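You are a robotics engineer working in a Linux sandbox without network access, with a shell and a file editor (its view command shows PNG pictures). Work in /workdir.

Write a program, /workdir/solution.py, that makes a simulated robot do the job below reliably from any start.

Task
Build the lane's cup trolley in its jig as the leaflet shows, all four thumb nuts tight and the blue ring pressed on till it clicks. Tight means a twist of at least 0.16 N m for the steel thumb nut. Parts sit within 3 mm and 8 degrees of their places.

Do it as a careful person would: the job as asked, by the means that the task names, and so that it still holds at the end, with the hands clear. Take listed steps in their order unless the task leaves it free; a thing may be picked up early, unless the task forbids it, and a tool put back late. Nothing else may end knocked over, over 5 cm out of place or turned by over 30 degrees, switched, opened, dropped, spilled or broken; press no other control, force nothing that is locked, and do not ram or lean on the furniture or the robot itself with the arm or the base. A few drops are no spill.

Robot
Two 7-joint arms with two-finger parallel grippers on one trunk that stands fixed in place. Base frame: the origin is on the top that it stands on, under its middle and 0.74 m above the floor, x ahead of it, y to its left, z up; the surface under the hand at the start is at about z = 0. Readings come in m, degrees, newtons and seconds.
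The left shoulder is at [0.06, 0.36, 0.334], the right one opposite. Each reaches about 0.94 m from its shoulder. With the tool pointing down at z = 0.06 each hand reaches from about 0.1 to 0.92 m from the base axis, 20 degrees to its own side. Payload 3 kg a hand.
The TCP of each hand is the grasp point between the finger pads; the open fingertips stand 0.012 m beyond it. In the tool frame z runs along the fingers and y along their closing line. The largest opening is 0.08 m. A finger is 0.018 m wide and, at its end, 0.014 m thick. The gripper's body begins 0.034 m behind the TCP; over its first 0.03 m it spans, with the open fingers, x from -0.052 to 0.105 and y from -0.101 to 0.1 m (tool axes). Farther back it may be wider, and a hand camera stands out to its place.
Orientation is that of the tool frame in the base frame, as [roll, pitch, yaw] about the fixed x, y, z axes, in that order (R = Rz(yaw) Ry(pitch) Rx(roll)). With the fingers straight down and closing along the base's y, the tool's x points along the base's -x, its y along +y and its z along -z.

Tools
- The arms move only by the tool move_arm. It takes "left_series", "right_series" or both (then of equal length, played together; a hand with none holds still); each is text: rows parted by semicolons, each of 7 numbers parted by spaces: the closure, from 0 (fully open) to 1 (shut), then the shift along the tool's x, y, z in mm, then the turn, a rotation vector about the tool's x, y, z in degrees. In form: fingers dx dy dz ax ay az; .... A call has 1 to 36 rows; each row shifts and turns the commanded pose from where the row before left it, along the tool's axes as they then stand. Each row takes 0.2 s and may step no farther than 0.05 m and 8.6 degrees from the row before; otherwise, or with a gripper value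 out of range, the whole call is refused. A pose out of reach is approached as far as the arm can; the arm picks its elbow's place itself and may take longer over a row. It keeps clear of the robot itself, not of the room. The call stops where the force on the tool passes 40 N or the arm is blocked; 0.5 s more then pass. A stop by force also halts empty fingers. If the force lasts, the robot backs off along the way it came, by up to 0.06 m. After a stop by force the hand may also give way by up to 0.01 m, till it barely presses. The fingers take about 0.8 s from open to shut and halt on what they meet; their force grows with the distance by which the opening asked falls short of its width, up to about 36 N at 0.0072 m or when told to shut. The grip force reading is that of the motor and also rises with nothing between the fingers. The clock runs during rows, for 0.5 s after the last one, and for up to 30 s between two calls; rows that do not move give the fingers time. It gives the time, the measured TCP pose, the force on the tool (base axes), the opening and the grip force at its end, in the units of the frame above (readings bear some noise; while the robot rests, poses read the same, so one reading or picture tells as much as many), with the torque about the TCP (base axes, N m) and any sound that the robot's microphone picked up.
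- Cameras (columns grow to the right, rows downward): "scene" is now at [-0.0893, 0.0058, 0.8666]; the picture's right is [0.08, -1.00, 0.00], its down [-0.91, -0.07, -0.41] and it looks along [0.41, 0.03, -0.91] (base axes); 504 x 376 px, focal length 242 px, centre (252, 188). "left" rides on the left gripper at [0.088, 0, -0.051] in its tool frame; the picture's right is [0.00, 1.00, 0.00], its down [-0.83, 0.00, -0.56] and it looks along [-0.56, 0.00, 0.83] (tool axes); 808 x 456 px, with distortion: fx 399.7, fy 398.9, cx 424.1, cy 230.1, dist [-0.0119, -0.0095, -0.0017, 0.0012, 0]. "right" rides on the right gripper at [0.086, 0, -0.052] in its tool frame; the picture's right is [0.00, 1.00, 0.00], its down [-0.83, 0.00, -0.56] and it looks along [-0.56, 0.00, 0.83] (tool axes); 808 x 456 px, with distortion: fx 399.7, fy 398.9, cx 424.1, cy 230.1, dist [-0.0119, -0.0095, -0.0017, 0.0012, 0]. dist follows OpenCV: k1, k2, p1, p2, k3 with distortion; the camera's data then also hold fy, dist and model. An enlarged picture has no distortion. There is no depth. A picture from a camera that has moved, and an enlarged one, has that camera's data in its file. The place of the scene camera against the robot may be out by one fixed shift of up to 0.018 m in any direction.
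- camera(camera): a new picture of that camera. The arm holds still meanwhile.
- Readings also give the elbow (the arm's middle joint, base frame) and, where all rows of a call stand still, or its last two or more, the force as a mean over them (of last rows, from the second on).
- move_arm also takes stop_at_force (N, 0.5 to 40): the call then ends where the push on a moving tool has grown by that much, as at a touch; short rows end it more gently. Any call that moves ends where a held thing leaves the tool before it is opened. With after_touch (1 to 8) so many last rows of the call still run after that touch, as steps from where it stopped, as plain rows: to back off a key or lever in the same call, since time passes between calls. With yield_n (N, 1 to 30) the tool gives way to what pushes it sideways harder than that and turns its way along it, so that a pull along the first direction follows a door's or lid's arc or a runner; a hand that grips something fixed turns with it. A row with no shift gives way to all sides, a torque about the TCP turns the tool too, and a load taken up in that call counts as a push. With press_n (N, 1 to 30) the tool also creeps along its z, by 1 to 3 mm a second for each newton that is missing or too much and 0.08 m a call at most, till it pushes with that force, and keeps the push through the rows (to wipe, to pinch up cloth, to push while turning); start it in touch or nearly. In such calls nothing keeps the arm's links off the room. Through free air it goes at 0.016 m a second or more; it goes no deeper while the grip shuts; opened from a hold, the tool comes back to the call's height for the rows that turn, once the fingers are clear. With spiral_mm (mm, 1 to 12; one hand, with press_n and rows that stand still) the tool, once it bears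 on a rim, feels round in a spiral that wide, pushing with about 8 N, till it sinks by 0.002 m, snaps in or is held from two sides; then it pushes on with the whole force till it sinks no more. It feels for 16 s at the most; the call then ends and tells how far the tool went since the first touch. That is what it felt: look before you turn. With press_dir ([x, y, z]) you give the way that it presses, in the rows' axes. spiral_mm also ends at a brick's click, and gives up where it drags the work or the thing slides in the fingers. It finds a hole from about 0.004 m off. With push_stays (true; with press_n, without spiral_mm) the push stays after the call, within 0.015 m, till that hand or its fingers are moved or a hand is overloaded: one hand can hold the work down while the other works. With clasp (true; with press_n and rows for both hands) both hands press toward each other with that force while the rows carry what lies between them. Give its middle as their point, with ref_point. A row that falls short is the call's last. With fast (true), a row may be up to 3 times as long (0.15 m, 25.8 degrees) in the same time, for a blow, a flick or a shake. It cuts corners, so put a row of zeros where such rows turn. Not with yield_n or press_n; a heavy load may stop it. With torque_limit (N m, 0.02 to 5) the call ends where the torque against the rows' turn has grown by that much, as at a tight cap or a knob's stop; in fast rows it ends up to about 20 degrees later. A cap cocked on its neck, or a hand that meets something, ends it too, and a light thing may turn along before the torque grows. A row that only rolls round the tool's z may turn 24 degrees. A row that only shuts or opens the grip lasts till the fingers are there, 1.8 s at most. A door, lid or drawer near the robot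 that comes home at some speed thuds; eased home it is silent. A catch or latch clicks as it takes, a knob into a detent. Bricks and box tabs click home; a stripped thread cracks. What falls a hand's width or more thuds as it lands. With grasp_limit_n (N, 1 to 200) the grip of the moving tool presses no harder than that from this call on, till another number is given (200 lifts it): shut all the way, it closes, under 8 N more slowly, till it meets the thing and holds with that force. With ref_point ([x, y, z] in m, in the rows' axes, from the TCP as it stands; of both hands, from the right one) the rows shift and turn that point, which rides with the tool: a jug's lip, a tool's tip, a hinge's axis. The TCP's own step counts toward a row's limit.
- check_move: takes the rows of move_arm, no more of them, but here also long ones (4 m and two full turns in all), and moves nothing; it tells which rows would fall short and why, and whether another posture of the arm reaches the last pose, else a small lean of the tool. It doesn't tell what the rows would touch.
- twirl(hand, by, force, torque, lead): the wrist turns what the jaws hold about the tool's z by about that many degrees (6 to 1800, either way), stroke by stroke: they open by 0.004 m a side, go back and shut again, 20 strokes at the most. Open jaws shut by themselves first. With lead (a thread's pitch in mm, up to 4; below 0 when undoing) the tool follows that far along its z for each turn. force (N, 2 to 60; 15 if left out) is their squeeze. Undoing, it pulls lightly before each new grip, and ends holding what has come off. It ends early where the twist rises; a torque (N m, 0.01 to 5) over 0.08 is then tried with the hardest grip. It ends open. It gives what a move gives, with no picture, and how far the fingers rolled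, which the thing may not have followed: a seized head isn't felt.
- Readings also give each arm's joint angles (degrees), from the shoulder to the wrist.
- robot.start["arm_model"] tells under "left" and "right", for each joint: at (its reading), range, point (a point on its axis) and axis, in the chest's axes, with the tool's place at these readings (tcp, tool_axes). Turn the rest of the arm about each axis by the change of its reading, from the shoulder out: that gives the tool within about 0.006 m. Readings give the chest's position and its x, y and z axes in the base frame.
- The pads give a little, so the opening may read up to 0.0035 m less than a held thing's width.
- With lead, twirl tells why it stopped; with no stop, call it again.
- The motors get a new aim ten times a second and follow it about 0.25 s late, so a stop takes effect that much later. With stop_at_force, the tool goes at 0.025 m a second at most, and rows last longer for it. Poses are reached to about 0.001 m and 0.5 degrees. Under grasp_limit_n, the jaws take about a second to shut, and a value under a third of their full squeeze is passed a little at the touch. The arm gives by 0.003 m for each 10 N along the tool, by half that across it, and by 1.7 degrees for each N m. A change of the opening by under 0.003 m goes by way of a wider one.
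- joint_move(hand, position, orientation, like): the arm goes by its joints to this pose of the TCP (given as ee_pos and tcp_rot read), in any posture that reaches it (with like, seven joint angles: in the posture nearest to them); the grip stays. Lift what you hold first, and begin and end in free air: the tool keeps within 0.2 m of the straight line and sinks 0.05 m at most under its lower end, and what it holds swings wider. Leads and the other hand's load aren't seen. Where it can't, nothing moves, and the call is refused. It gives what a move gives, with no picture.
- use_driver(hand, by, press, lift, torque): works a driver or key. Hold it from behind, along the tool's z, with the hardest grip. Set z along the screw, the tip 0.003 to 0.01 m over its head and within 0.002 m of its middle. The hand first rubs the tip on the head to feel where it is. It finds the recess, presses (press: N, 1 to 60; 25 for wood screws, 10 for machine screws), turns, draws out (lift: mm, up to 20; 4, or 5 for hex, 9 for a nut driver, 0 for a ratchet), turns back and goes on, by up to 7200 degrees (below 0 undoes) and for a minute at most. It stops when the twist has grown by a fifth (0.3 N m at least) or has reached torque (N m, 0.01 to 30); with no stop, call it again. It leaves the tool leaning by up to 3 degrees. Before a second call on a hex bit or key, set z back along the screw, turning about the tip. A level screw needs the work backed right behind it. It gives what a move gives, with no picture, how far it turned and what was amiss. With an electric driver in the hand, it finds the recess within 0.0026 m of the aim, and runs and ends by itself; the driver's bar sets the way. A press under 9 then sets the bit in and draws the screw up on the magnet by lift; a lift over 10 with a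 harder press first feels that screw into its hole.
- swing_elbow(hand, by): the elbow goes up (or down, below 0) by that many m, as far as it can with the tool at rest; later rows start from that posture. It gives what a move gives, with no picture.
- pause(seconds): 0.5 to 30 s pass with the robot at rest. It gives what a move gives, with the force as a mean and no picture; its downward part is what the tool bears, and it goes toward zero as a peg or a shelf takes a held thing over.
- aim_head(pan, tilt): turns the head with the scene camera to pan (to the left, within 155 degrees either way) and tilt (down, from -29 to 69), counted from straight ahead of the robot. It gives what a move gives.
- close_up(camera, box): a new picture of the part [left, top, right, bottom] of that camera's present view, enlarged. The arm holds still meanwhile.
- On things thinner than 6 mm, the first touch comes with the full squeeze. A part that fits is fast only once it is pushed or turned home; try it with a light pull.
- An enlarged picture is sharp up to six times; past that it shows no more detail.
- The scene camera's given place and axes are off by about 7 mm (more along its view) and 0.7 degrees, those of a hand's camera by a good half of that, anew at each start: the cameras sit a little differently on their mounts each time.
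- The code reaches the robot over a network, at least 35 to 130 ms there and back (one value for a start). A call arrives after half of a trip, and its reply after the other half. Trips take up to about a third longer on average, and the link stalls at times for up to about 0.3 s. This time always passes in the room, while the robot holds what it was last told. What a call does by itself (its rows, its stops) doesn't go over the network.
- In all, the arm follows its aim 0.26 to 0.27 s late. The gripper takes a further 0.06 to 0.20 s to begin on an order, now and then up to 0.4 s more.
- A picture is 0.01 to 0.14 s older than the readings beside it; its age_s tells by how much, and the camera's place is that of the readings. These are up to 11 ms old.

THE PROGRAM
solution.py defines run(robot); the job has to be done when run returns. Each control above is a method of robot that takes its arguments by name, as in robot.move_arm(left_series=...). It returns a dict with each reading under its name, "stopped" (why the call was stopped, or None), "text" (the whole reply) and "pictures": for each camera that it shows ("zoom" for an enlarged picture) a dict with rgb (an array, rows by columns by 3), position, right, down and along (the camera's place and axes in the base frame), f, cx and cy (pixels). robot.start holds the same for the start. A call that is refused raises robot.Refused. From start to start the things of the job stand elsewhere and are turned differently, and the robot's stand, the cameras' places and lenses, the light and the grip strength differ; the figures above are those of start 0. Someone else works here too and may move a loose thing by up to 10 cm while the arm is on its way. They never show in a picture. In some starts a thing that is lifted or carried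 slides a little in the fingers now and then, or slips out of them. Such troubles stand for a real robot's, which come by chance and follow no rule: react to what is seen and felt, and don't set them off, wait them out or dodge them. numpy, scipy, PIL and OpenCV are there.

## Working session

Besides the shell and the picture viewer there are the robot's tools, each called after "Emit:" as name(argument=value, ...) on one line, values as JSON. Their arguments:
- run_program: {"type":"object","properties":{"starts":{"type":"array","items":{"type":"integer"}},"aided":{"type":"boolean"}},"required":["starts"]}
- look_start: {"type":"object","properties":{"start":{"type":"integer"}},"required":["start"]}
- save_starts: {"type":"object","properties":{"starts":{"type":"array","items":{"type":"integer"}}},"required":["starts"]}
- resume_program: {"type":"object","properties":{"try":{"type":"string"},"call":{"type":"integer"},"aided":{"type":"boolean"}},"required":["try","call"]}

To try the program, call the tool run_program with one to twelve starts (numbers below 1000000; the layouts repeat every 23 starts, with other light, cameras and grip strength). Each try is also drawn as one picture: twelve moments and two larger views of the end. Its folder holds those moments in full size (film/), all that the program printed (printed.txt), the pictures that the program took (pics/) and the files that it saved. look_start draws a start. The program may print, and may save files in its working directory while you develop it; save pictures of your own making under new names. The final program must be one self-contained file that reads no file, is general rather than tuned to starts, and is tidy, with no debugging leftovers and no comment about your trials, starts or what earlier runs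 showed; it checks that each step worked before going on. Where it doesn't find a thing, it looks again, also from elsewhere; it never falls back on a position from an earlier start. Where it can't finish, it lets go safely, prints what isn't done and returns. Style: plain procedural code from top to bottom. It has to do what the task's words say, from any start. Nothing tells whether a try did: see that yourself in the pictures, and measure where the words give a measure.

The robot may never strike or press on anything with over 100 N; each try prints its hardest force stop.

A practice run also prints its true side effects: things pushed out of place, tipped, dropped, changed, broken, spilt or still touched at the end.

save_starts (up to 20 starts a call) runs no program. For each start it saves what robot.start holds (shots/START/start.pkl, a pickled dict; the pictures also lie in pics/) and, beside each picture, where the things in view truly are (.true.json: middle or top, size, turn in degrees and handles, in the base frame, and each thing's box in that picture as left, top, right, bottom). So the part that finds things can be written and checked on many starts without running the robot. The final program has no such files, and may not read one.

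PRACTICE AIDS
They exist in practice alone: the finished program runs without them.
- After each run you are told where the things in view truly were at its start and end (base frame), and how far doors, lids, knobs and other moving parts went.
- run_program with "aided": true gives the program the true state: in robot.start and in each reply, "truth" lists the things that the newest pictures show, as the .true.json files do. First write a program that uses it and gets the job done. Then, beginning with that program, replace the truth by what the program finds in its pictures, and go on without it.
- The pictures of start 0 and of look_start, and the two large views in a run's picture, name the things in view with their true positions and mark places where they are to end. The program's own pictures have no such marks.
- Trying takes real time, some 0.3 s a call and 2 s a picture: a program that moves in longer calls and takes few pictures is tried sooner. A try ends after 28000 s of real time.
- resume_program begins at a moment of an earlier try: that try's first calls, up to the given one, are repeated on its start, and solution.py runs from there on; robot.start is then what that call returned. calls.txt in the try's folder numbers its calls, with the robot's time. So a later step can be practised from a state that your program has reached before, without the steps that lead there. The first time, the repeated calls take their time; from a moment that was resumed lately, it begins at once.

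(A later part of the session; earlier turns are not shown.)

```bash
cd /workdir; cat src/45_parts.py src/50_look.py
```

```text
# ---------------------------------------------------------------- the loose parts

def loose(kind, foot, axes, miss):
    """A part on the bench; `miss` tells by how much its picture differs from what it should be."""
    return dict(kind=kind, foot=foot, axes=axes, miss=miss, level=0.0)


def middle_of(kind):
    return np.array([0, 0, PARTS[kind]["height"] / 2])


def centre_of(thing):
    return thing["foot"] + thing["axes"] @ middle_of(thing["kind"])


def outline_of(kind):
    """Points whose hull is the part, in its own axes."""
    if kind in SHAPES:
        return np.vstack([circle(radius, z) for radius, *ends in SHAPES[kind][0] for z in ends])
    half = CHASSIS if kind == "deck" else (CLAMP_LENGTH / 2, PARTS[kind]["width"] / 2)
    return np.vstack([grid([-1, 1], [-1, 1]) * [*half, 0] + [0, 0, z] for z in (0, PARTS[kind]["height"])])


def resting(kind, spot, axes):
    """The foot of a part that rests with its middle over a spot."""
    return spot - at_height(axes @ middle_of(kind), (outline_of(kind) @ axes[2]).min())


def placed(kind, foot, axes):
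    return foot + outline_of(kind) @ axes.T


def fit_outline(view, contour, points, guess, pose, prior=0):
    """Fits the numbers of pose(numbers) = (foot, axes) so that the points' hull matches a contour.

    Gives the numbers and the mismatch in metres.
    """
    directions = circle(1, 0)[:, :2].T
    seen = (contour @ directions).max(0)
    pixel = norm(pose(guess)[0] - view["place"]) / view["f"]

    def misses(numbers):
        foot, axes = pose(numbers)
        pixels = np.clip(project(view, foot + points @ axes.T), 0, view["value"].shape[::-1])
        miss = (pixels @ directions).max(0) - seen
        return miss - np.clip(miss.mean(), -1, 1.5)

    numbers = least_squares(lambda x: np.r_[misses(x), (x - guess) * prior], guess, x_scale="jac", loss="soft_l1",
                            max_nfev=25).x
    return numbers, np.sqrt(np.mean(misses(numbers) ** 2)) * pixel


def standing(numbers):
    return at_height(numbers, 0), turn(2, np.degrees(numbers[2]) if len(numbers) > 2 else 0)


def patches(view, kind):
    """Contours of the patches that have this part's colour."""
    mask = view["colours"][kind].astype(np.uint8)
    if kind != "ring":
        mask = cv2.morphologyEx(mask, cv2.MORPH_OPEN, np.ones((3, 3)))
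    mask = cv2.morphologyEx(mask, cv2.MORPH_CLOSE, np.ones((5, 5)))
    contours = cv2.findContours(mask, cv2.RETR_EXTERNAL, cv2.CHAIN_APPROX_NONE)[0]
    return [contour[:, 0].astype(np.float32) for contour in contours]


def find_coloured(view, kind):
    """Patches of a part's colour and of about its size."""
    least = 0.3 * np.prod(np.sort(np.ptp(outline_of(kind), axis=0))[:2])
    for contour in patches(view, kind):
        depth = (on_level(view, contour.mean(0), 0.01) - view["place"]) @ view["axes"][:, 2]
        if depth > 1.5 or not least < cv2.contourArea(cv2.convexHull(contour)) * (depth / view["f"]) ** 2 < 0.006:
            continue
        flat = on_level(view, contour, PARTS[kind]["height"] / 2)[:, :2]
        guess = flat.mean(0)
        if kind == "clamp":
            long_way = np.linalg.svd(flat - guess, full_matrices=False)[2][0]
            guess = np.r_[guess, np.arctan2(long_way[1], long_way[0])]
        numbers, miss = fit_outline(view, contour, outline_of(kind), guess, standing)
        yield loose(kind, *standing(numbers), miss)


def holes_on_top(view, clamp):
    """Whether the clamp shows its two holes in its upper face."""
    top = np.vstack([circle(radius, PARTS["clamp"]["height"], 12) for radius in (0.001, 0.0025)])
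    spots = np.array([top + [x, 0, 0] for x in (-0.016, 0.016, -0.006, 0.006)])
    shades = np.percentile(sample(view["value"], project(view, clamp["foot"] + spots @ clamp["axes"].T)), 15, axis=1)
    log('   holes', shades)  # dev
    return shades[:2].mean() < 0.75 * shades[2:].mean()


def drawing(view, kind, foot, axes, half):
    """A round part as the camera would see it, with a number for each kind of surface and for the ground round it."""
    cylinders, bores, _ = SHAPES[kind]
    corner = project(view, foot + axes @ middle_of(kind)) - half

    def paint(canvas, points, label):
        if len(points) > 2:
            pixels = np.round((project(view, foot + points @ axes.T) - corner) * 16).astype(np.int32)
            cv2.fillConvexPoly(canvas, cv2.convexHull(pixels), label, shift=4)

    canvas, beyond = np.zeros((2, 2 * half + 1, 2 * half + 1), np.uint8)
    cv2.circle(canvas, (half, half), half, 1, -1)
    sight, normals = unit(view["place"] - foot - axes @ middle_of(kind)), circle(1, 0, 48) @ axes.T
    near = int(sight @ axes[:, 2] > 0)
    mirrors_ceiling = (normals @ sight > 0) & (2 * (normals @ sight) * normals[:, 2] > sight[2])
    for radius, *ends in cylinders if near else cylinders[::-1]:
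        rims = np.array([circle(radius, z, 48) for z in ends])
        paint(canvas, rims.reshape(-1, 3), 2)
        paint(canvas, rims[:, mirrors_ceiling].reshape(-1, 3), 3)
        paint(canvas, rims[near], 4)
    paint(canvas, circle(bores[near], near * PARTS[kind]["height"]), 5)
    paint(beyond, circle(bores[1 - near], (1 - near) * PARTS[kind]["height"]), 1)
    return np.where((canvas == 5) & (beyond == 1), 1, canvas)


def match_drawing(view, layers, kind, spots, axes):
    """The share of the picture's contrast that a part's drawing explains, with the part at each of a grid of spots."""
    spot = spots[:spots.shape[1]].mean((0, 1))
    foot = resting(kind, spot, axes)
    centres = project(view, spots + foot + axes @ middle_of(kind) - spot)
    middle = centres.mean((0, 1)).round()
    scale = view["f"] / ((spot - view["place"]) @ view["axes"][:, 2])
    half = round(scale * (norm(outline_of(kind) - middle_of(kind)).max() + 0.004))
    play = int(np.abs(centres - middle).max()) + 2
    windows = [cv2.getRectSubPix(layer, (2 * (half + play) + 1,) * 2, tuple(middle.tolist())) for layer in layers]
    labels = drawing(view, kind, foot, axes, half)

    def total(window, mask):
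        return cv2.matchTemplate(window, mask.astype(np.float32), cv2.TM_CCORR)

    masks = [labels == label for label in np.unique(labels)[1:]]
    sums = np.array([[total(window, mask) for window in windows] for mask in masks])
    even = (sums.sum(0) ** 2).sum(0) / np.count_nonzero(labels)
    explained = sum((part ** 2).sum(0) / mask.sum() for part, mask in zip(sums, masks)) - even
    contrast = total(sum(window ** 2 for window in windows), labels > 0) - even
    return sample((explained / (contrast + 0.003 * labels.size)).astype(np.float32), centres - middle + play)


def settle_round(views, thing):
    """Gives a round part the resting pose that explains the views best.

    Tells how much of their contrast that explains, and by how much it beats the other tilts.
    """
    kind = thing["kind"]
    layers = [[view["grey"], 3 * view["value"]] if kind == "nut" else [view["colours"][kind].astype(np.float32)]
              for view in views]
    steps = np.arange(-0.012, 0.0121, 0.0004)
    flat = at_height(centre_of(thing), thing["level"]) + grid(steps, steps).reshape(len(steps), len(steps), 3)
    rises = (0, -0.004, -0.008, 0.005, 0.01, 0.015) if len(views) > 1 else (0,)
    spots = np.vstack([flat + [0, 0, rise] for rise in rises if thing["level"] + rise > -0.001])
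    matches = []
    for tilt in SHAPES[kind][2]:
        for heading in range(0, 360, 15) if tilt % 180 else [0]:
            axes = turn(2, heading) @ turn(0, tilt)
            share = np.mean([match_drawing(view, seen, kind, spots, axes) for view, seen in zip(views, layers)], 0)
            share -= 0.04 * (spots[..., 2] != thing["level"]) + 0.03 * (tilt == 47)
            best = spots.reshape(-1, 3)[share.argmax()]
            near = (share > share.max() - 0.015) & (norm(spots - best) < 0.002)
            matches.append((share.max(), tilt, spots[near].mean(0), axes))
    upright = matches[0]
    share, tilt, spot, axes = max(matches, key=lambda match: match[0])
    if len(views) == 1 and share < upright[0] + 0.1:
        share, tilt, spot, axes = upright
    thing.update(foot=resting(kind, spot, axes), axes=axes, level=spot[2])
    log('   settled', kind, len(views), tilt, spot, share, max(match[0] for match in matches if match[1] != tilt))  # dev
    return share, share - max(match[0] for match in matches if match[1] != tilt)


def find_nuts(view, middle, half, cell):
    """Grey spots with bench around them; a round one is the likelier to be a nut."""
    rim = circle(PARTS["nut"]["width"] / 2, PARTS["nut"]["height"], 48)
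    points, bench, grey, _ = from_above(view, middle, half, cell, rim[0, 2])
    disc = np.min([ring_mean(grey, cell, 0.005, 0.0095, heading, 31) for heading in range(0, 360, 60)], 0)
    sides = np.sort([ring_mean(bench, cell, 0.0135, 0.017, heading, 23) for heading in range(0, 360, 45)], 0)
    score = np.maximum(disc, 0.7 * ring_mean(grey, cell, 0, 0.0065)) * (sides.mean(0) + sides[0] / 2) / 1.5

    def place(numbers, _):
        return view, rim + at_height(numbers, 0), circle(1, 0, 48), np.zeros(48), np.ones(48, bool)

    for at in peaks(score, 0.42, round(0.024 / cell)):
        spot, _ = fit_edges([view], points[at][:2], place, 300, (3, 2))
        yield loose("nut", at_height(spot, 0), np.eye(3), 0.004 * (1 - score[at]))


def find_nuts_on_work(job, view):
    """Spots on the jig's plate, the deck and its black disc that are lighter or darker than the rest."""
    def cover(outline, heights, grow):
        return cover_of(view, from_frame(job["jig"], np.vstack([outline + [0, 0, z] for z in heights])), grow)

    plate, deck = (grid([-1, 1], [-1, 1]) * [*half, 0] for half in (PLATE, CHASSIS))
    boss_top = DECK_TOP - DECK_THICKNESS + PARTS["deck"]["height"]
    odd = np.zeros_like(view["value"])
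    for surface in (cover(plate, [PLATE_TOP], 0) & ~cover(deck, [PLATE_TOP, DECK_TOP], 2),
                    cover(deck, [DECK_TOP], 0) & ~cover(circle(PARTS["deck"]["radius"], 0), [DECK_TOP, boss_top], 2),
                    cover(circle(DECK_DISC - 0.002, 0), [boss_top], 0)):
        if surface.any():
            odd[surface] = np.abs(np.log((view["value"][surface] + 0.05) / (np.median(view["value"][surface]) + 0.05))) > 0.17
    points, _, odd, _ = from_above(dict(view, grey=view["grey"] * odd), job["jig"], 0.16, 0.001, middle_of("nut")[2])
    score = ring_mean(odd, 0.001, 0, 0.01)
    for at in peaks(score, 0.4, 24):
        yield loose("nut", at_height(points[at], 0), np.eye(3), 0.004 * (1 - score[at]))


def find_decks(view, middle, half):
    """Black discs in the middle of a light oblong."""
    cell = 0.002
    points, _, grey, value = from_above(view, middle, half, cell, 0.018)
    sheet = np.min([ring_mean(value * grey, cell, 0.028, 0.036, heading, 31) for heading in range(0, 360, 60)], 0)
    score = (1 - ring_mean(value, cell, 0, 0.019) / np.maximum(sheet, 0.02)) * (ring_mean(grey, cell, 0, 0.036) > 0.8)
    for at in peaks(score, 0.25, 25):
        points_near, _, grey, value = from_above(view, points[at], 0.09, cell, 0.01)
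        light = grey * (value > 0.6 * sheet[at])
        x, y = np.moveaxis(points_near[..., :2] - points[at][:2], -1, 0)
        beyond = [beyond_box(x, y, yaw, CHASSIS) for yaw in range(180)]
        match = [light[np.abs(far + 0.006) < 0.006].mean() - light[np.abs(far - 0.006) < 0.006].mean() for far in beyond]
        if max(match) > 0.3:
            yield loose("deck", at_height(points[at], 0.004), turn(2, np.argmax(match)), 0.0)


def fit_deck(views, foot, axes, prior):
    """The deck's foot and axes from its edges, its holes and its black disc, with the share of them that agree."""
    rim, outward = box_edges(CHASSIS, DECK_THICKNESS)
    rounds = [circle(DECK_DISC, PARTS["deck"]["height"], 48)]
    rounds += [circle(DECK_HOLE, DECK_THICKNESS, 12) + [*stud, 0] for stud in STUDS]
    points = np.vstack([rim] + rounds)
    normals = np.vstack([outward] + [unit(round_ - round_.mean(0)) for round_ in rounds])
    signs = np.repeat([0, 1, 0], [len(rim), 48, 48])

    def pose(numbers):
        return foot + numbers[:3], Rotation.from_rotvec(numbers[3:]).as_matrix() @ axes

    def place(numbers, view):
        origin, turned = pose(numbers)
        moved = origin + points @ turned.T
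        return view, moved, normals @ turned.T, signs, project(view, moved)[:, 1] < view["clear_rows"]

    numbers, share = fit_edges(views, np.zeros(6), place, prior, (16, 12, 8, 5, 3, 2, 2))
    return *pose(numbers), share


def has_deck(job):
    return any(step[0] == "deck" for step in job["built"])


def lift_onto_work(job, view, thing):
    """Moves a part along the line of sight onto the deck, the chassis or the jig's plate, if it shows there."""
    pixel = project(view, centre_of(thing))
    for level, half in [(DECK_TOP, CHASSIS)] * has_deck(job) + [(CHASSIS_TOP, CHASSIS), (PLATE_TOP, PLATE)]:
        spot = on_level(view, pixel, level + middle_of(thing["kind"])[2])
        if beyond_box(*to_frame(job["jig"], spot)[:2], 0, half) < 0.002:
            thing.update(foot=at_height(spot, level), level=level)
            return


def out_of_bounds(job, view, thing):
    """Whether what looks like a loose part belongs to the work, the robot, the leaflet or the wall."""
    centre = centre_of(thing)
    by_arm = min(norm((centre - shoulder)[:2]) for shoulder in job["shoulder"].values()) < 0.11
    built = any(kind == thing["kind"] and norm((foot - centre)[:2]) < 0.016 for kind, foot, _ in built_parts(job))
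    return (built or (thing["level"] > 0 and thing["kind"] not in job["upset"]) or by_arm
            or on_leaflet(job, view, centre) or to_frame(job["leaflet"], centre)[1] > WALL_BEHIND)


def in_plain_view(view, thing, margin):
    """Whether a part, or the middle of a large one, lies in the picture and clear of the fingers."""
    pixels = project(view, thing["foot"] + np.clip(outline_of(thing["kind"]), -0.031, 0.031) @ thing["axes"].T)
    return in_picture(view, pixels, margin).all() and pixels[:, 1].max() < view["clear_rows"] - margin


def find_things(job, view, middle, half, cell, more=()):
    """The loose parts that a view shows about a point. Built parts are blanked out of the view's colours."""
    def sifted(things):
        for thing in things:
            lift_onto_work(job, view, thing)
            if (np.abs(thing["foot"] - middle)[:2].max() < half and in_plain_view(view, thing, 3)
                    and not out_of_bounds(job, view, thing)):
                yield thing

    for kind, foot, axes in built_parts(job):
        if kind in COLOURS:
            view["colours"][kind] &= ~cover_of(view, placed(kind, foot, axes), 4)
    found = list(sifted(find_decks(view, middle, half)))[:1]
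    nuts = [nut for nut in find_nuts(view, middle, half, cell) if all(
        beyond_box(*(nut["foot"] - deck["foot"])[:2], yaw_of(-deck["axes"]), CHASSIS) > 0.004 for deck in found)]
    others = nuts + list(more) + [thing for kind in COLOURS for thing in find_coloured(view, kind)]
    for thing in sorted(sifted(others), key=lambda thing: thing["miss"]):
        if all(norm(thing["foot"] - other["foot"]) > 0.012 for other in found):
            found.append(thing)
    return found


def clutter_round(view, thing):
    """Posts for the grey and dark things near a part on the bench, such as the deck's rest."""
    points, _, grey, _ = from_above(view, thing["foot"], 0.06, 0.001, 0.01)
    skipped = cover_of(view, placed(thing["kind"], thing["foot"], thing["axes"]), 5)
    skipped[int(view["clear_rows"]):] = True
    taken = (grey > 0.7) & (sample(skipped.astype(np.float32), project(view, points)) == 0) & (thing["level"] < 0.004)
    posts = points[::3, ::3][ndimage.binary_erosion(taken, iterations=2)[::3, ::3]]
    return np.c_[posts, np.full(len(posts), 0.003)]


# ---------------------------------------------------------------- looking

def enlarged(robot, camera, box):
    return robot.close_up(camera=camera, box=[float(side) for side in box])["pictures"]["zoom"]


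def scene_view(robot, job, pan=0):
    """A sharp view of the bench from the head, with both arms out of the way."""
    for hand in sorted(SIDE, key=lambda hand: -tool_pose(job, hand)[0][0]):
        park(robot, job, hand)
    job["now"] = robot.aim_head(pan=pan, tilt=64)
    picture = robot.camera(camera="scene")["pictures"]["scene"]
    whole = view_of(picture, balanced(picture["rgb"]))
    size = np.array(picture["rgb"].shape[1::-1])
    corners = np.clip(project(whole, grid([-0.02, 0.8], [-0.56, 0.56]) @ turn(2, pan).T), 0, size)
    low, high = corners.min(0), corners.max(0)
    tile = size * (((high - low) / [3, 2] + 4) / size).max()
    starts = grid(np.linspace(low[0], high[0] - tile[0], 3), np.linspace(low[1], high[1] - tile[1], 2))[:, :2]
    view = stitched([enlarged(robot, "scene", [*start, *start + tile]) for start in np.clip(starts, 0, size - tile)])
    return dict(view, place=view["place"] + job["scene shift"])


def hand_view(robot, job, hand):
    """What a hand's camera sees once the arm is at rest."""
    note(job, hand, robot.pause(seconds=0.5))
    picture = enlarged(robot, hand, [0, 0, *robot.start["pictures"][hand]["rgb"].shape[1::-1]])
    view = remounted(view_of(picture, balanced(picture["rgb"])), job["fix"].get(hand, np.zeros(6)))
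    position, axes = tool_pose(job, hand)
    return dict(view, clear_rows=project(view, position + axes @ [0.012, 0, FINGERTIP])[1])


def find_work(robot, job):
    """Finds the jig and the leaflet; gives the view that showed them."""
    for pan in (0, 20, -20):
        view = scene_view(robot, job, pan)
        score, jig = find_jig(view, (0.4, 0), 0.5, 0.004, np.arange(0, 180, 3.0))
        leaflet = find_leaflet(view, jig) if score > 1.1 else None
        log('work', score, jig, leaflet)  # dev
        if leaflet:
            job["jig"], job["leaflet"] = (jig[0], jig[1], leaflet[2] + wrap(jig[2] - leaflet[2], 180)), leaflet
            return view
    raise RuntimeError("the jig and the leaflet are not to be seen")


def measure_jig(robot, job, hand):
    """Looks at the jig from several sides to learn how the hand's camera sits and where this arm finds the chassis."""
    middle = at_height(job["jig"], 0)
    outward = middle - job["shoulder"][hand]
    for extra in (0, 25, -25):
        views = []
        for heading, sideways in ((60, 0), (-30, -0.07), (-30, 0.07), (-130, 0)):
            others = np.array([0, 15, -15, 30, -30, 45, -45])
            axes = pointing_down(np.degrees(np.arctan2(outward[1], outward[0])) - SIDE[hand] * heading + extra + others)
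            if reach(robot, job, {hand: 0}, middle + axes @ [0.055, sideways, -0.195], axes, np.abs(others))[0]:
                views.append(hand_view(robot, job, hand))
        fitted = fit_jig(views, job["jig"])
        if fitted:
            job["fix"][hand], job["chassis"][hand] = fitted
            return


def list_things(job, view):
    """Notes the loose parts, and the bare places on the bench, that the head's camera shows."""
    job["things"] = find_things(job, view, np.array([0.4, 0, 0]), 0.56, 0.001, find_nuts_on_work(job, view) if has_deck(job) else ())
    covers = [cover_of(view, placed(thing["kind"], thing["foot"], thing["axes"]), 6)
              for thing in job["things"] if thing["kind"] != "deck"]
    points, bench, _, _ = from_above(dict(view, bench=np.max([view["bench"], *covers], 0)), (0.35, 0), 0.4, 0.002, 0)
    bare = ndimage.distance_transform_edt(np.pad(bench > 0.5, 1))[1:-1, 1:-1] * 0.002
    job["bare"] = np.c_[points[::8, ::8].reshape(-1, 3), bare[::8, ::8].ravel()]
    log('things', [(t['kind'], t['foot'].round(3).tolist(), round(float(t['miss']) * 1000, 1)) for t in job['things']])  # dev


def survey(robot, job):
    """Finds the jig and the parts, and sorts the hands, the one farther from the wall first."""
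    view = find_work(robot, job)
    hands = sorted(SIDE, key=lambda hand: to_frame(job["leaflet"], job["shoulder"][hand])[1])
    for hand in reversed(hands):
        measure_jig(robot, job, hand)
    job["hands"] = [hand for hand in hands if hand in job["fix"]]
    if not job["hands"]:
        raise RuntimeError("the hand cameras don't make out the jig")
    chassis = job["chassis"][job["hands"][0]]
    shift = at_height(chassis, 0) - at_height(job["jig"], 0)
    job["scene shift"], job["jig"] = shift, chassis
    job["leaflet"] = (*(at_height(job["leaflet"], 0) + shift)[:2], job["leaflet"][2])
    list_things(job, dict(view, place=view["place"] + shift))


def alike(one, other, within):
    return one["kind"] == other["kind"] and norm((centre_of(one) - centre_of(other))[:2]) < within


def look_down(robot, job, hand):
    """Brings the list of loose parts up to date under a hand; gives the view."""
    view = hand_view(robot, job, hand)
    below = on_level(view, view["centre"], 0)
    seen = find_things(job, view, below, 0.14, 0.0005)
    unseen = [old for old in job["things"] if not any(alike(old, new, 0.02) for new in seen)]
    job["things"] = seen + [old for old in unseen if norm(old["foot"] - below) > 0.06 or not in_plain_view(view, old, 15)]
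    log('seen', [(t['kind'], t['foot'].round(4).tolist(), round(float(t['miss']) * 1000, 1)) for t in seen])  # dev
    return view


def single_out(job, thing):
    """Takes the entry for a part off the list of loose parts; gives it, or None."""
    job["things"].sort(key=lambda other: (other["kind"] != thing["kind"], norm(centre_of(other) - centre_of(thing))))
    return job["things"].pop(0) if job["things"] and alike(job["things"][0], thing, 0.02) else None


def misses_at(job, thing):
    """The vain tries at a part in this place."""
    return [miss for miss in job["misses"] if alike(miss, thing, 0.015)]


def known(job, kind, misses=np.inf):
    """The listed parts of a kind that have been tried in vain no more than so often."""
    return [thing for thing in job["things"] if thing["kind"] == kind and len(misses_at(job, thing)) <= misses]


def look_at(robot, job, spot, yaw):
    """Points a hand's camera at a spot, if possible looking along a yaw; gives the hand, or None."""
    others = np.arange(-180, 180, 15.0)
    axes = pointing_down(yaw + others)
    return reach(robot, job, dict(zip(job["hands"], (0, 25))), spot + axes @ [0.03, 0, -0.15], axes, np.abs(others), 250)[0]


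def search(robot, job, kind):
    """Looks for a part from the head, then with the hands, beginning where the robot is in the head's way."""
    list_things(job, scene_view(robot, job))
    corners = [((0.09, 0, 0), 180), ((0.03, 0.1, 0), -130), ((0.03, -0.1, 0), 130)]
    spots = [(spot, 180) for spot in grid([0.2, 0.35, 0.5, 0.65], np.arange(-0.5, 0.55, 0.2))]
    for spot, yaw in corners + sorted(spots, key=lambda spot: norm(spot[0] - job["last seen"])):
        if known(job, kind, 0):
            return
        hand = look_at(robot, job, np.array(spot), yaw)
        if hand:
            look_down(robot, job, hand)
    for pan in (25, -25):
        if not known(job, kind):
            list_things(job, scene_view(robot, job, pan))


def choose(robot, job, kind):
    """The part to try next: one that lies on the jig, else a near and plain one."""
    if not known(job, kind) or (known(job, kind, 3) and not known(job, kind, 2)):
        search(robot, job, kind)
    if not known(job, kind):
        raise RuntimeError(f"no {kind} is to be seen")
    return min(known(job, kind), key=lambda thing: norm(thing["foot"] - job["last seen"]) + 100 * thing["miss"]
               + 0.6 * len(misses_at(job, thing)) - (thing["level"] > 0))
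```

```bash
cd /workdir; cat src/55_take.py src/60_work.py src/70_run.py dev/spy.py dev/hook.py
```

```text
# ---------------------------------------------------------------- taking and putting down

def opening_for(width, spare):
    return np.minimum(width + spare, OPENING - 0.002)


def in_tool_axes(thing, axes):
    """A part's axes in the tool's; one that fits either way up counts as the way that is the easier to stand up."""
    turned = np.swapaxes(axes, -1, -2) @ thing["axes"]
    flipped = (turned[..., 2] @ [0.2, 0, -1] < 0) & (thing["kind"] in EITHER_WAY_UP)
    return turned @ turn(0, 180 * flipped)


def lean_of(turned):
    """The hand's lean at which a held part is upright; nan if there is none."""
    lean = wrap(np.degrees(np.arctan2(turned[..., 0, 2], -turned[..., 2, 2])) - 11) + 11
    return np.where(np.abs(turned[..., 1, 2]) < 0.2, lean, np.nan)


def grips(job, thing, clutter):
    """The ways to take a part, as arrays: TCP position, tool axes, cost, what the grip may read, the opening before.

    A part that has fallen over is best taken with the hand leaning, so that leaning the other way stands it up.
    Where there is no room for that, any grip will do to move it to a better place.
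    """
    kind, part, up = thing["kind"], PARTS[thing["kind"]], thing["axes"][:, 2]
    upright, lying = up[2] > 0.8, abs(up[2]) <= 0.8
    yaws, leans, _ = grid(np.arange(0, 360, 90 if kind == "clamp" else 15), [0] if kind == "deck" else LEANS).T
    frame = thing["axes"] if upright else turn(2, np.degrees(np.arctan2(up[1], up[0])))
    axes = frame @ pointing_down(yaws) @ turn(1, leans)
    turned = in_tool_axes(thing, axes)
    needed = lean_of(turned)
    askew = np.isnan(needed)
    widths = np.where(askew | (kind == "clamp"), np.ptp(outline_of(kind) @ turned[:, 1].T, axis=0), part["width"])
    shortfall = np.where(askew, 100, np.abs(needed - np.clip(needed, min(LEANS), max(LEANS))))
    costs = np.where(np.abs(needed) < 5, 0, 110 + np.abs(leans) + 3 * shortfall) + 1000 * (widths - part["width"])
    costs += 100 * askew * np.abs(np.sin(np.radians(2 * yaws)))
    for miss in misses_at(job, thing):
        costs = costs + 100 * (np.abs(axes[:, :, 1] @ miss["closing"]) > 0.9)

    pad = part["grip"] - 0.006 if upright else np.where(askew, 0.5, 0.73)[:, None] * part["height"]
    targets = centre_of(thing) + (pad - part["height"] / 2) * (axes @ turned)[:, :, 2] - 0.006 * axes[:, :, 2]
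    targets[:, 2] = np.maximum(targets[:, 2], thing["level"] + lowest_tcp(axes))
    spare_depth = centre_of(thing)[2] + (0 if lying else part["height"] / 2 - 0.003) - targets[:, 2] + lowest_tcp(axes)
    posts = np.vstack([obstacles(job), clutter])
    posts = posts[(posts[:, 2] > thing["level"] + 0.002) & (norm(posts[:, :2] - thing["foot"][:2]) < 0.2)]
    posts = np.vstack([posts, [9, 9, 0, 0]])
    lifts, spares, _ = grid([0, 0.004, 0.008], [0.016, 0.008]).T
    costs = np.array([costs + crowding(posts, targets + [0, 0, lift], axes, opening_for(widths, spare))
                      + np.where(lift < spare_depth - 0.002, 6000 * lift, np.inf) + 3000 * (0.016 - spare)
                      for lift, spare in zip(lifts, spares)])
    best = costs.argmin(0)
    return dict(target=targets + np.outer(lifts[best], [0, 0, 1]), axes=axes, cost=costs.min(0), widest=widths + 0.003,
                narrowest=np.where(askew, 0.008, widths - 0.005), opening=opening_for(widths, spares[best]))


def settle_deck(view, deck):
    """Puts the deck where its edges are, with its lowest corner on the bench or on its rest."""
    foot, axes, share = fit_deck([view], deck["foot"], deck["axes"], np.array([10, 10, 30, 3, 3, 1]))
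    lowest = (foot + (grid([-1, 1], [-1, 1]) * [*CHASSIS, 0]) @ axes.T)[:, 2].min()
    sight = foot - view["place"]
    deck["foot"], deck["axes"] = foot - sight / sight[2] * (lowest if lowest < 0.006 else 0), axes
    log('deck', foot, deck['foot'], yaw_of(-axes), np.degrees(np.arccos(axes[2, 2])), lowest, share)  # dev
    return share > 0.4


def settle(job, views, thing):
    """Works out from the views how a part lies; tells whether it is there and whether its pose is beyond doubt."""
    kind, sighting = thing["kind"], single_out(job, thing)
    undisturbed = kind not in job["upset"] and not misses_at(job, thing)
    if kind in SHAPES:
        share, margin = settle_round(views, thing)
        upright = thing["axes"][2, 2] > 0.99
        if sighting and upright and norm(sighting["foot"] - thing["foot"]) < 0.0015:
            thing["foot"] = sighting["foot"]
        if len(views) == 1:
            return share > 0.25, upright and share > 0.5 and undisturbed
        return share > 0.4, margin > 0.04 or len(views) > 2
    if not sighting:
        return False, False
    thing.update(sighting)
    if kind == "deck":
        return settle_deck(views[-1], thing), True
    on_side = sum(not holes_on_top(view, thing) for view in views) > len(views) / 2
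    if on_side:
        axes = thing["axes"] @ turn(0, 90)
        thing.update(foot=resting(kind, thing["foot"], axes), axes=axes)
    return True, len(views) > 1 or (undisturbed and not on_side)


def hover_over(robot, job, hands, thing):
    """Brings a hand over a part and looks at it until it is plain how it lies; gives the hand and its grip."""
    views, clutter, sure = [], np.zeros((0, 4)), True
    single_out(job, thing)
    for look in range(1, 7):
        hand, index, ways = None, None, grips(job, thing, clutter)
        if sure:
            hand, index = reach(robot, job, hands, ways["target"], ways["axes"], ways["cost"])
            log('== hover', thing['kind'], thing['foot'], hand, index, None if index is None else ways['cost'][index])  # dev
        if not hand and (not sure or len(views) < 2):
            sight = views[-1]["axes"][:, 2] if views else thing["foot"]
            hand = look_at(robot, job, centre_of(thing), np.degrees(np.arctan2(sight[1], sight[0])) + 110)
        if not hand:
            break
        views.append(look_down(robot, job, hand))
        there, sure = settle(job, views, thing)
        if not there:
            return None, None
        if sure and index is not None:
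            planned, ways = ways["cost"][index], grips(job, thing, clutter_round(views[-1], thing))
            likeness = (ways["axes"] * job["aim"][hand][1]).sum((1, 2))
            grip = {name: values[likeness.argmax()] for name, values in ways.items()}
            log('   grip', likeness.max(), grip['cost'], grip['target'], grip['opening'])  # dev
            if likeness.max() > 2.95 and grip["cost"] < planned + 15 * look ** 2:
                return hand, grip
        clutter = clutter_round(views[-1], thing)
    job["things"].append(thing)
    return None, None


def close_on(robot, job, hand, thing, grip):
    """Goes down to a part, grips it and lifts it; tells whether it is in the hand."""
    target, axes, top = grip["target"], grip["axes"], 2 * centre_of(thing)[2] - thing["level"]
    set_fingers(robot, job, hand, grip["opening"])
    slide(robot, job, hand, drawn_back(target, axes, target[2] + 0.04), axes)
    stopped = slide(robot, job, hand, target, axes, step=0.005, stop_at_force=8)["stopped"]
    position, axes = tool_pose(job, hand)
    if not stopped or position[2] - FINGERTIP < top - 0.004:
        width = set_fingers(robot, job, hand, 0)
        if grip["narrowest"] < width < grip["widest"]:
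            turned, centre = in_tool_axes(thing, axes), (centre_of(thing) - position) @ axes * [1, 0, 1]
            job["held"] = dict(kind=thing["kind"], hand=hand, width=width + 0.001, axes=turned,
                               foot=centre - turned @ middle_of(thing["kind"]))
            log('   held', job['held']['foot'] * 1000, lean_of(turned))  # dev
            if back_out(robot, job, hand):
                return True
    log('!! grip failed', stopped)  # dev
    job["held"] = None
    set_fingers(robot, job, hand, grip["opening"])
    back_out(robot, job, hand)
    return False


def take(robot, job, hands, kind):
    """Picks a part up with one of some hands, each with its handicap."""
    for _ in range(12):
        thing = choose(robot, job, kind)
        job["last seen"] = thing["foot"]
        hand, grip = hover_over(robot, job, hands, thing)
        if hand and close_on(robot, job, hand, thing, grip):
            return
        log('!! miss', kind, hand)  # dev
        job["misses"].append(dict(thing, closing=grip["axes"][:, 1] if hand else np.zeros(3)))
        if hand:
            job["things"].append(thing)
    raise RuntimeError(f"the {kind} can't be picked up")


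def let_go(robot, job, hand, width):
    job["held"] = None
    set_fingers(robot, job, hand, opening_for(width, 0.008))
    back_out(robot, job, hand)


def free_spots(job, kind, taker):
    """Bare places on the bench for a part, each with a cost that is low where a hand can take it with ease."""
    posts, spots, bare = obstacles(job), job["bare"][:, :3], job["bare"][:, 3]
    room = np.minimum(bare, (norm(spots[:, None, :2] - posts[:, :2]) - posts[:, 3]).min(1))
    room -= {"deck": norm(CHASSIS), "clamp": CLAMP_LENGTH / 2}.get(kind, PARTS[kind]["radius"])
    costs = 6000 * np.maximum(0, 0.045 - room) + 100 * norm(spots - at_height(job["jig"], 0))
    chosen, axes = [], pointing_down(np.arange(0, 360, 45.0))
    for spot, cost in sorted(zip(spots[room > 0.005], costs[room > 0.005]), key=lambda pair: pair[1]):
        if len(chosen) < 25 and all(norm(spot - other) > 0.05 for other, _ in chosen):
            ways = ranked_postures(job, taker, np.tile(spot + [0, 0, 0.016], (8, 1)), axes, np.zeros(8))
            chosen.append((spot, cost + np.mean(([way[0] for way in ways] + [200] * 4)[:4])))
    return chosen


def put_down(robot, job, taker):
    """Stands the held part, as upright as may be, on a bare place of the bench from where a hand is to take it."""
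    held = job["held"]
    kind, hand, lean = held["kind"], held["hand"], np.clip(np.nan_to_num(lean_of(held["axes"])), min(LEANS), max(LEANS))
    choices = [(spot, cost, yaw) for spot, cost in free_spots(job, kind, taker) for yaw in range(0, 360, 30)]
    spots, costs, yaws = map(np.array, zip(*choices))
    axes = pointing_down(yaws) @ turn(1, lean)
    targets = spots - axes @ centre_of(held)
    targets[:, 2] = max(-(placed(kind, held["foot"], held["axes"]) @ axes[0, 2]).min(), lowest_tcp(axes[0]) - 0.0015)
    costs = costs + crowding(obstacles(job), targets, axes, opening_for(held["width"], 0.016))
    _, index = reach(robot, job, {hand: 0}, targets, axes, costs)
    log('== put down', hand, taker, None if index is None else (spots[index], costs[index], costs.min()), lean_of(held['axes']))  # dev
    if index is None:
        raise RuntimeError(f"there is no place to put the {kind} down")
    slide(robot, job, hand, drawn_back(targets[index], axes[index], targets[index, 2] + 0.012))
    slide(robot, job, hand, targets[index] - [0, 0, 0.001], step=0.003, stop_at_force=4)
    let_go(robot, job, hand, held["width"])
    job["things"].append(loose(kind, spots[index], turn(2, yaw_of(-axes[index] @ held["axes"])), 0.0))
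    job["last seen"] = spots[index]
    if not abs(lean_of(held["axes"]) - lean) < 1:
        job["upset"].add(kind)


# ---------------------------------------------------------------- building

def carrying_poses(held, foot, yaws):
    """Tool poses that bring a held part upright to a place, at each of some yaws."""
    axes = turn(2, yaws) @ held["axes"].T
    return foot - axes @ held["foot"], axes


def foot_height(job):
    position, axes = tool_pose(job, job["held"]["hand"])
    return (position + axes @ job["held"]["foot"])[2]


def bring_over(robot, job, step):
    """Carries the held part over its place; gives its yaw there, or None if this grip or this hand won't do."""
    (kind, place, _, seat), held = step, job["held"]
    hand, chassis = held["hand"], job["chassis"][held["hand"]]
    if not abs(lean_of(held["axes"])) < 5 or (kind == "nut" and hand != job["hands"][0]):
        return None
    foot = from_frame(chassis, (*place, seat))
    yaws = chassis[2] + np.arange(0, 360, 180 if kind in ("clamp", "deck") else 15)
    if kind == "nut":
        outward = foot - job["shoulder"][hand]
        yaws = np.array([np.degrees(np.arctan2(outward[1], outward[0])) + WOUND_BACK[hand] - yaw_of(held["axes"].T)])
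    targets, axes = carrying_poses(held, foot, yaws)
    costs = crowding(obstacles(job), targets, axes, opening_for(held["width"], 0.008)) if kind != "nut" else np.zeros(1)
    _, index = reach(robot, job, {hand: 0}, targets, axes, costs)
    log('== over', kind, hand, index, None if index is None else costs[index])  # dev
    return None if index is None else yaws[index]


def see_deck_in_hand(robot, job):
    """Corrects how the deck lies in the fingers by what the hand's camera shows."""
    held = job["held"]
    view = hand_view(robot, job, held["hand"])
    position, axes = tool_pose(job, held["hand"])
    foot, turned, share = fit_deck([dict(view, clear_rows=len(view["rgb"]))], position + axes @ held["foot"],
                                   axes @ held["axes"], np.array([100, 100, 100, 20, 20, 3]))
    log('   deck in hand', held['foot'] * 1000, (foot - position) @ axes * 1000, Rotation.from_matrix(turned @ (axes @ held['axes']).T).as_rotvec(degrees=True), share)  # dev
    if share > 0.35:
        held["foot"], held["axes"] = (foot - position) @ axes, axes.T @ turned


def lower_in(robot, job, step, yaw):
    """Lowers the held part onto its place, feeling for the way if it meets a rim; tells whether it went in."""
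    (kind, place, touch, seat), hand = step, job["held"]["hand"]
    if kind == "deck":
        see_deck_in_hand(robot, job)
    target, axes = carrying_poses(job["held"], from_frame(job["chassis"][hand], (*place, seat)), yaw)
    above = target + [0, 0, touch - seat + 0.004]
    slide(robot, job, hand, above + [0, 0, 0.02], axes)
    line_up(robot, job, hand, above, axes)
    text = slide(robot, job, hand, at_height(job["aim"][hand][0], target[2] - 0.003), step=0.004, stop_at_force=6)["text"]
    log('   lowered', foot_height(job), seat)  # dev
    if "snap" not in text and (kind == "ring" or foot_height(job) > seat + 0.002):
        text = stay(robot, job, hand, 10, press_n=22 if kind == "ring" else 10, spiral_mm=4, press_dir=(-axes[2]).tolist())["text"]
        job["aim"][hand] = tool_pose(job, hand)
        log('   spiralled', foot_height(job), seat)  # dev
    return "snap" in text or foot_height(job) < seat + 0.0025


def roll(robot, job, hand, angle, pace, sink=0.0, **options):
    """Turns the tool about its own axis, with a row for the fingers before and a row of rest after.

    Tells whether the torque ended the turn.
    """
    count = int(np.ceil(abs(angle) / pace))
    closure = job["closure"][hand]
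    rows = [(0, 0)] + [(sink / count, angle / count)] * count + [(0, 0)]
    position, axes = job["aim"][hand]
    job["aim"][hand] = position + sink * axes[:, 2], axes @ turn(2, angle)
    text = ";".join(f"{closure:.3f} 0 0 {depth * 1000:.3f} 0 0 {by:.3f}" for depth, by in rows)
    return "torque" in (note(job, hand, robot.move_arm(**{hand + "_series": text}, **options))["stopped"] or "")


def tighten(robot, job, hand, step):
    """Runs a nut down its stud and tightens it until it holds against the proof torque."""
    def wind_back():
        job["closure"][hand] = 1 - (width + 0.009) / OPENING
        turned = wrap(start - yaw_of(job["aim"][hand][1]) - 150) + 150
        sink = np.clip(job["aim"][hand][0][2] - DECK_TOP - grip, 0, NUT_PITCH * turned / 360)
        roll(robot, job, hand, -turned, 24, sink)

    width, grip, start = PARTS["nut"]["width"], 0.016, yaw_of(job["aim"][hand][1])
    job["held"] = None
    set_fingers(robot, job, hand, width + 0.009)
    line_up(robot, job, hand, from_frame(job["chassis"][hand], (*step[1], step[3] + grip - 0.001)), pointing_down(start))
    for _ in range(18):
        job["closure"][hand] = 1 - (width - 0.003) / OPENING
        seated = roll(robot, job, hand, STROKE, 24, torque_limit=0.07)
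        if job["now"][hand + "_grip_width"] < width - 0.0015:
            raise Dropped(hand)
        wind_back()
        if seated:
            set_fingers(robot, job, hand, 0, grasp_limit_n=36)
            roll(robot, job, hand, 60, 4)
            wind_back()
            set_fingers(robot, job, hand, 0)
            tight = roll(robot, job, hand, 60, 2, torque_limit=PROOF_TORQUE)
            log('   proof', tight or None)  # dev
            if tight:
                return
            wind_back()
    raise RuntimeError("a nut turns on and on without getting tight")


def in_place(robot, job, hand, step):
    """Whether a coloured part shows in its place now that the hand has left it."""
    kind, place, _, seat = step
    view, chassis = hand_view(robot, job, hand), job["chassis"][hand]
    share = view["colours"][kind][cover_of(view, placed(kind, from_frame(chassis, (*place, seat)), turn(2, chassis[2])))].mean()
    log('   in place', kind, share)  # dev
    return share > 0.2


def fit_part(robot, job, step):
    """Fetches a part and fits it. One that won't go in is put down and taken anew; one that falls is looked for."""
    kind = step[0]
    hands = dict(zip(job["hands"], (0, 150 if kind == "nut" else 25)))
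    for _ in range(8):
        try:
            take(robot, job, hands, kind)
            hand, width = job["held"]["hand"], job["held"]["width"]
            yaw = bring_over(robot, job, step)
            if yaw is not None and lower_in(robot, job, step, yaw):
                if kind == "nut":
                    tighten(robot, job, hand, step)
                let_go(robot, job, hand, width)
                if kind in COLOURS and not in_place(robot, job, hand, step):
                    raise Dropped(hand)
                job["built"].append(step)
                return
            log('!! not in' if yaw is not None else '   hand over')  # dev
            if yaw is not None:
                job["upset"].add(kind)
            elif abs(lean_of(job["held"]["axes"])) < 5:
                hands[hand] += 100
            back_out(robot, job, hand)
            put_down(robot, job, min(hands, key=hands.get))
        except Dropped as drop:
            log('!! dropped')  # dev
            job["upset"].add(kind)
            let_go(robot, job, drop.args[0], PARTS[kind]["width"])
            list_things(job, scene_view(robot, job))
    raise RuntimeError(f"the {kind} won't go in")


def stand_clear(robot, job):
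    """Puts down what is still held and folds both arms away."""
    try:
        if job["held"]:
            back_out(robot, job, job["held"]["hand"])
            put_down(robot, job, job["hands"][0])
    except (Dropped, RuntimeError, robot.Refused):
        print("The held part could not be put down.")
    job["held"] = None
    for hand in SIDE:
        try:
            park(robot, job, hand)
        except (RuntimeError, robot.Refused) as trouble:
            print("Not clear:", trouble)


def run(robot):
    robot = Spy(robot)  # dev
    start = robot.start
    job = {"now": start, "closure": dict.fromkeys(SIDE, 0.0), "limits": np.array(start["arm_model"]["right"]["range"]),
           "shoulder": {hand: np.add(start["chest position"], start["arm_model"][hand]["point"][0]) for hand in SIDE},
           "leaflet": (9.0, 0.0, -90.0), "scene shift": np.zeros(3), "fix": {}, "chassis": {},
           "things": [], "misses": [], "built": [], "held": None, "upset": set(),
           "last seen": np.array([0.35, 0.0, 0.0])}
    job["aim"] = {hand: tool_pose(job, hand) for hand in SIDE}
    robot.job = job  # dev
    try:
        survey(robot, job)
        for step in STEPS[:LAST]:
            fit_part(robot, job, step)
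        print("The trolley is built.")
    except (RuntimeError, robot.Refused) as trouble:
        print("Stopped:", trouble)
        print("Not done:", ", ".join(step[0] for step in STEPS[len(job["built"]):]))
    stand_clear(robot, job)
LOG=open('log.txt','w')
LAST=99
def log(*a): print(*[np.round(x,4).tolist() if isinstance(x,(np.ndarray,float,np.floating)) else x for x in a],file=LOG,flush=True)
NAMES={'belt clamp':'clamp','sensor tag':'tag','brass bush':'bush','guide wheel':'wheel','trolley deck':'deck','steel thumb nut':'nut','cup ring':'ring'}
class Spy:
    def __init__(s,r): s.r=r; s.Refused=r.Refused; s.start=r.start; s.n=0; s.now=r.start; s.rec=[]
    def __getattr__(s,n):
        f=getattr(s.r,n)
        def g(**k):
            try: r=f(**k)
            except s.r.Refused as e:
                log('REFUSED',n,str(e)[:200]); raise
            s.n+=1
            hs=[h for h in SIDE if h+'_series' in k or k.get('hand')==h]
            if 'left_ee_pos' in r: s.now=r
            if n in('move_arm','joint_move'):
                h=hs[0]
                extra=[l[:230] for l in r['text'].split('\n') if l.strip() and not l.startswith(('t:','left_','right_','chest','head','left joints','right joints'))]
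                log(f'  #{s.n}',n[0],r['t'],h[0],r[h+'_ee_pos'],r[h+'_tcp_rot'],'F',r[h+'_force'],'T',r[h+'_torque'][2],'w',r[h+'_grip_width'],r[h+'_grasp_force'],[round(x) for x in r[h+'_joint angles']],{a:v for a,v in k.items() if not a.endswith('series')} if n[0]=='m' else '',extra or '')
            if n=='check_move' and 'every row' not in r['text']: log('  CHECK',r['text'][:500].replace('\n',' '))
            if n=='close_up':
                T=r.get('truth') or []; T=T['things'] if isinstance(T,dict) else T
                c=k['camera']; near=[]
                if c in SIDE:
                    p=np.array(s.now[c+'_ee_pos']); near=[(NAMES.get(t['name'],t['name']),t['centre'],t['yaw'],t['tilt']) for t in T if norm((t['centre']-p)[:2])<0.02]
                log(f'  #{s.n} picture',c,near)
                s.rec.append(dict(n=s.n,cam=c,truth=T,now={a:v for a,v in s.now.items() if a not in('pictures','truth','text')}))
                import pickle; pickle.dump(s.rec,open('rec.pkl','wb'))
            return r
        return g


_bring_over=bring_over; _dropped=set(); _rng=None
def bring_over(robot,job,step):
    global _rng
    if _rng is None: _rng=np.random.default_rng(int(robot.start['left_ee_pos'][0]*1e4+robot.start['right_ee_pos'][0]*1e5))
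    yaw=_bring_over(robot,job,step); n=len(job['built'])
    if yaw is not None and n not in _dropped:
        _dropped.add(n)
        if _rng.random()<DROP.get(step[0],0):
            hand=job['held']['hand']; pos,axes=job['aim'][hand]; a=_rng.uniform(0,6.28); v=np.array([np.cos(a),np.sin(a),0])
            inward=unit(at_height(job['jig'],0)-at_height(pos,0))*(norm((at_height(job['jig'],0)-pos)[:2])>.02)
            slide(robot,job,hand,pos+(v+.7*inward)*_rng.uniform(0,.035)); log('!! forced',step[0])
            d=-axes.T@v*_rng.uniform(0,4); job['closure'][hand]=1-min(job['held']['width']+.006,.08)/.08
            robot.move_arm(**{hand+'_series':';'.join([f"{job['closure'][hand]:.3f} {d[0]:.1f} {d[1]:.1f} 0 0 0 0"]*3)})
            job['aim'][hand]=job['aim'][hand][0]+3*axes@d/1000,axes
            set_fingers(robot,job,hand,0)
    return yaw
DROP=dict(clamp=.4,tag=.4,bush=.2,wheel=.15,deck=0,nut=.3,ring=.5)
```

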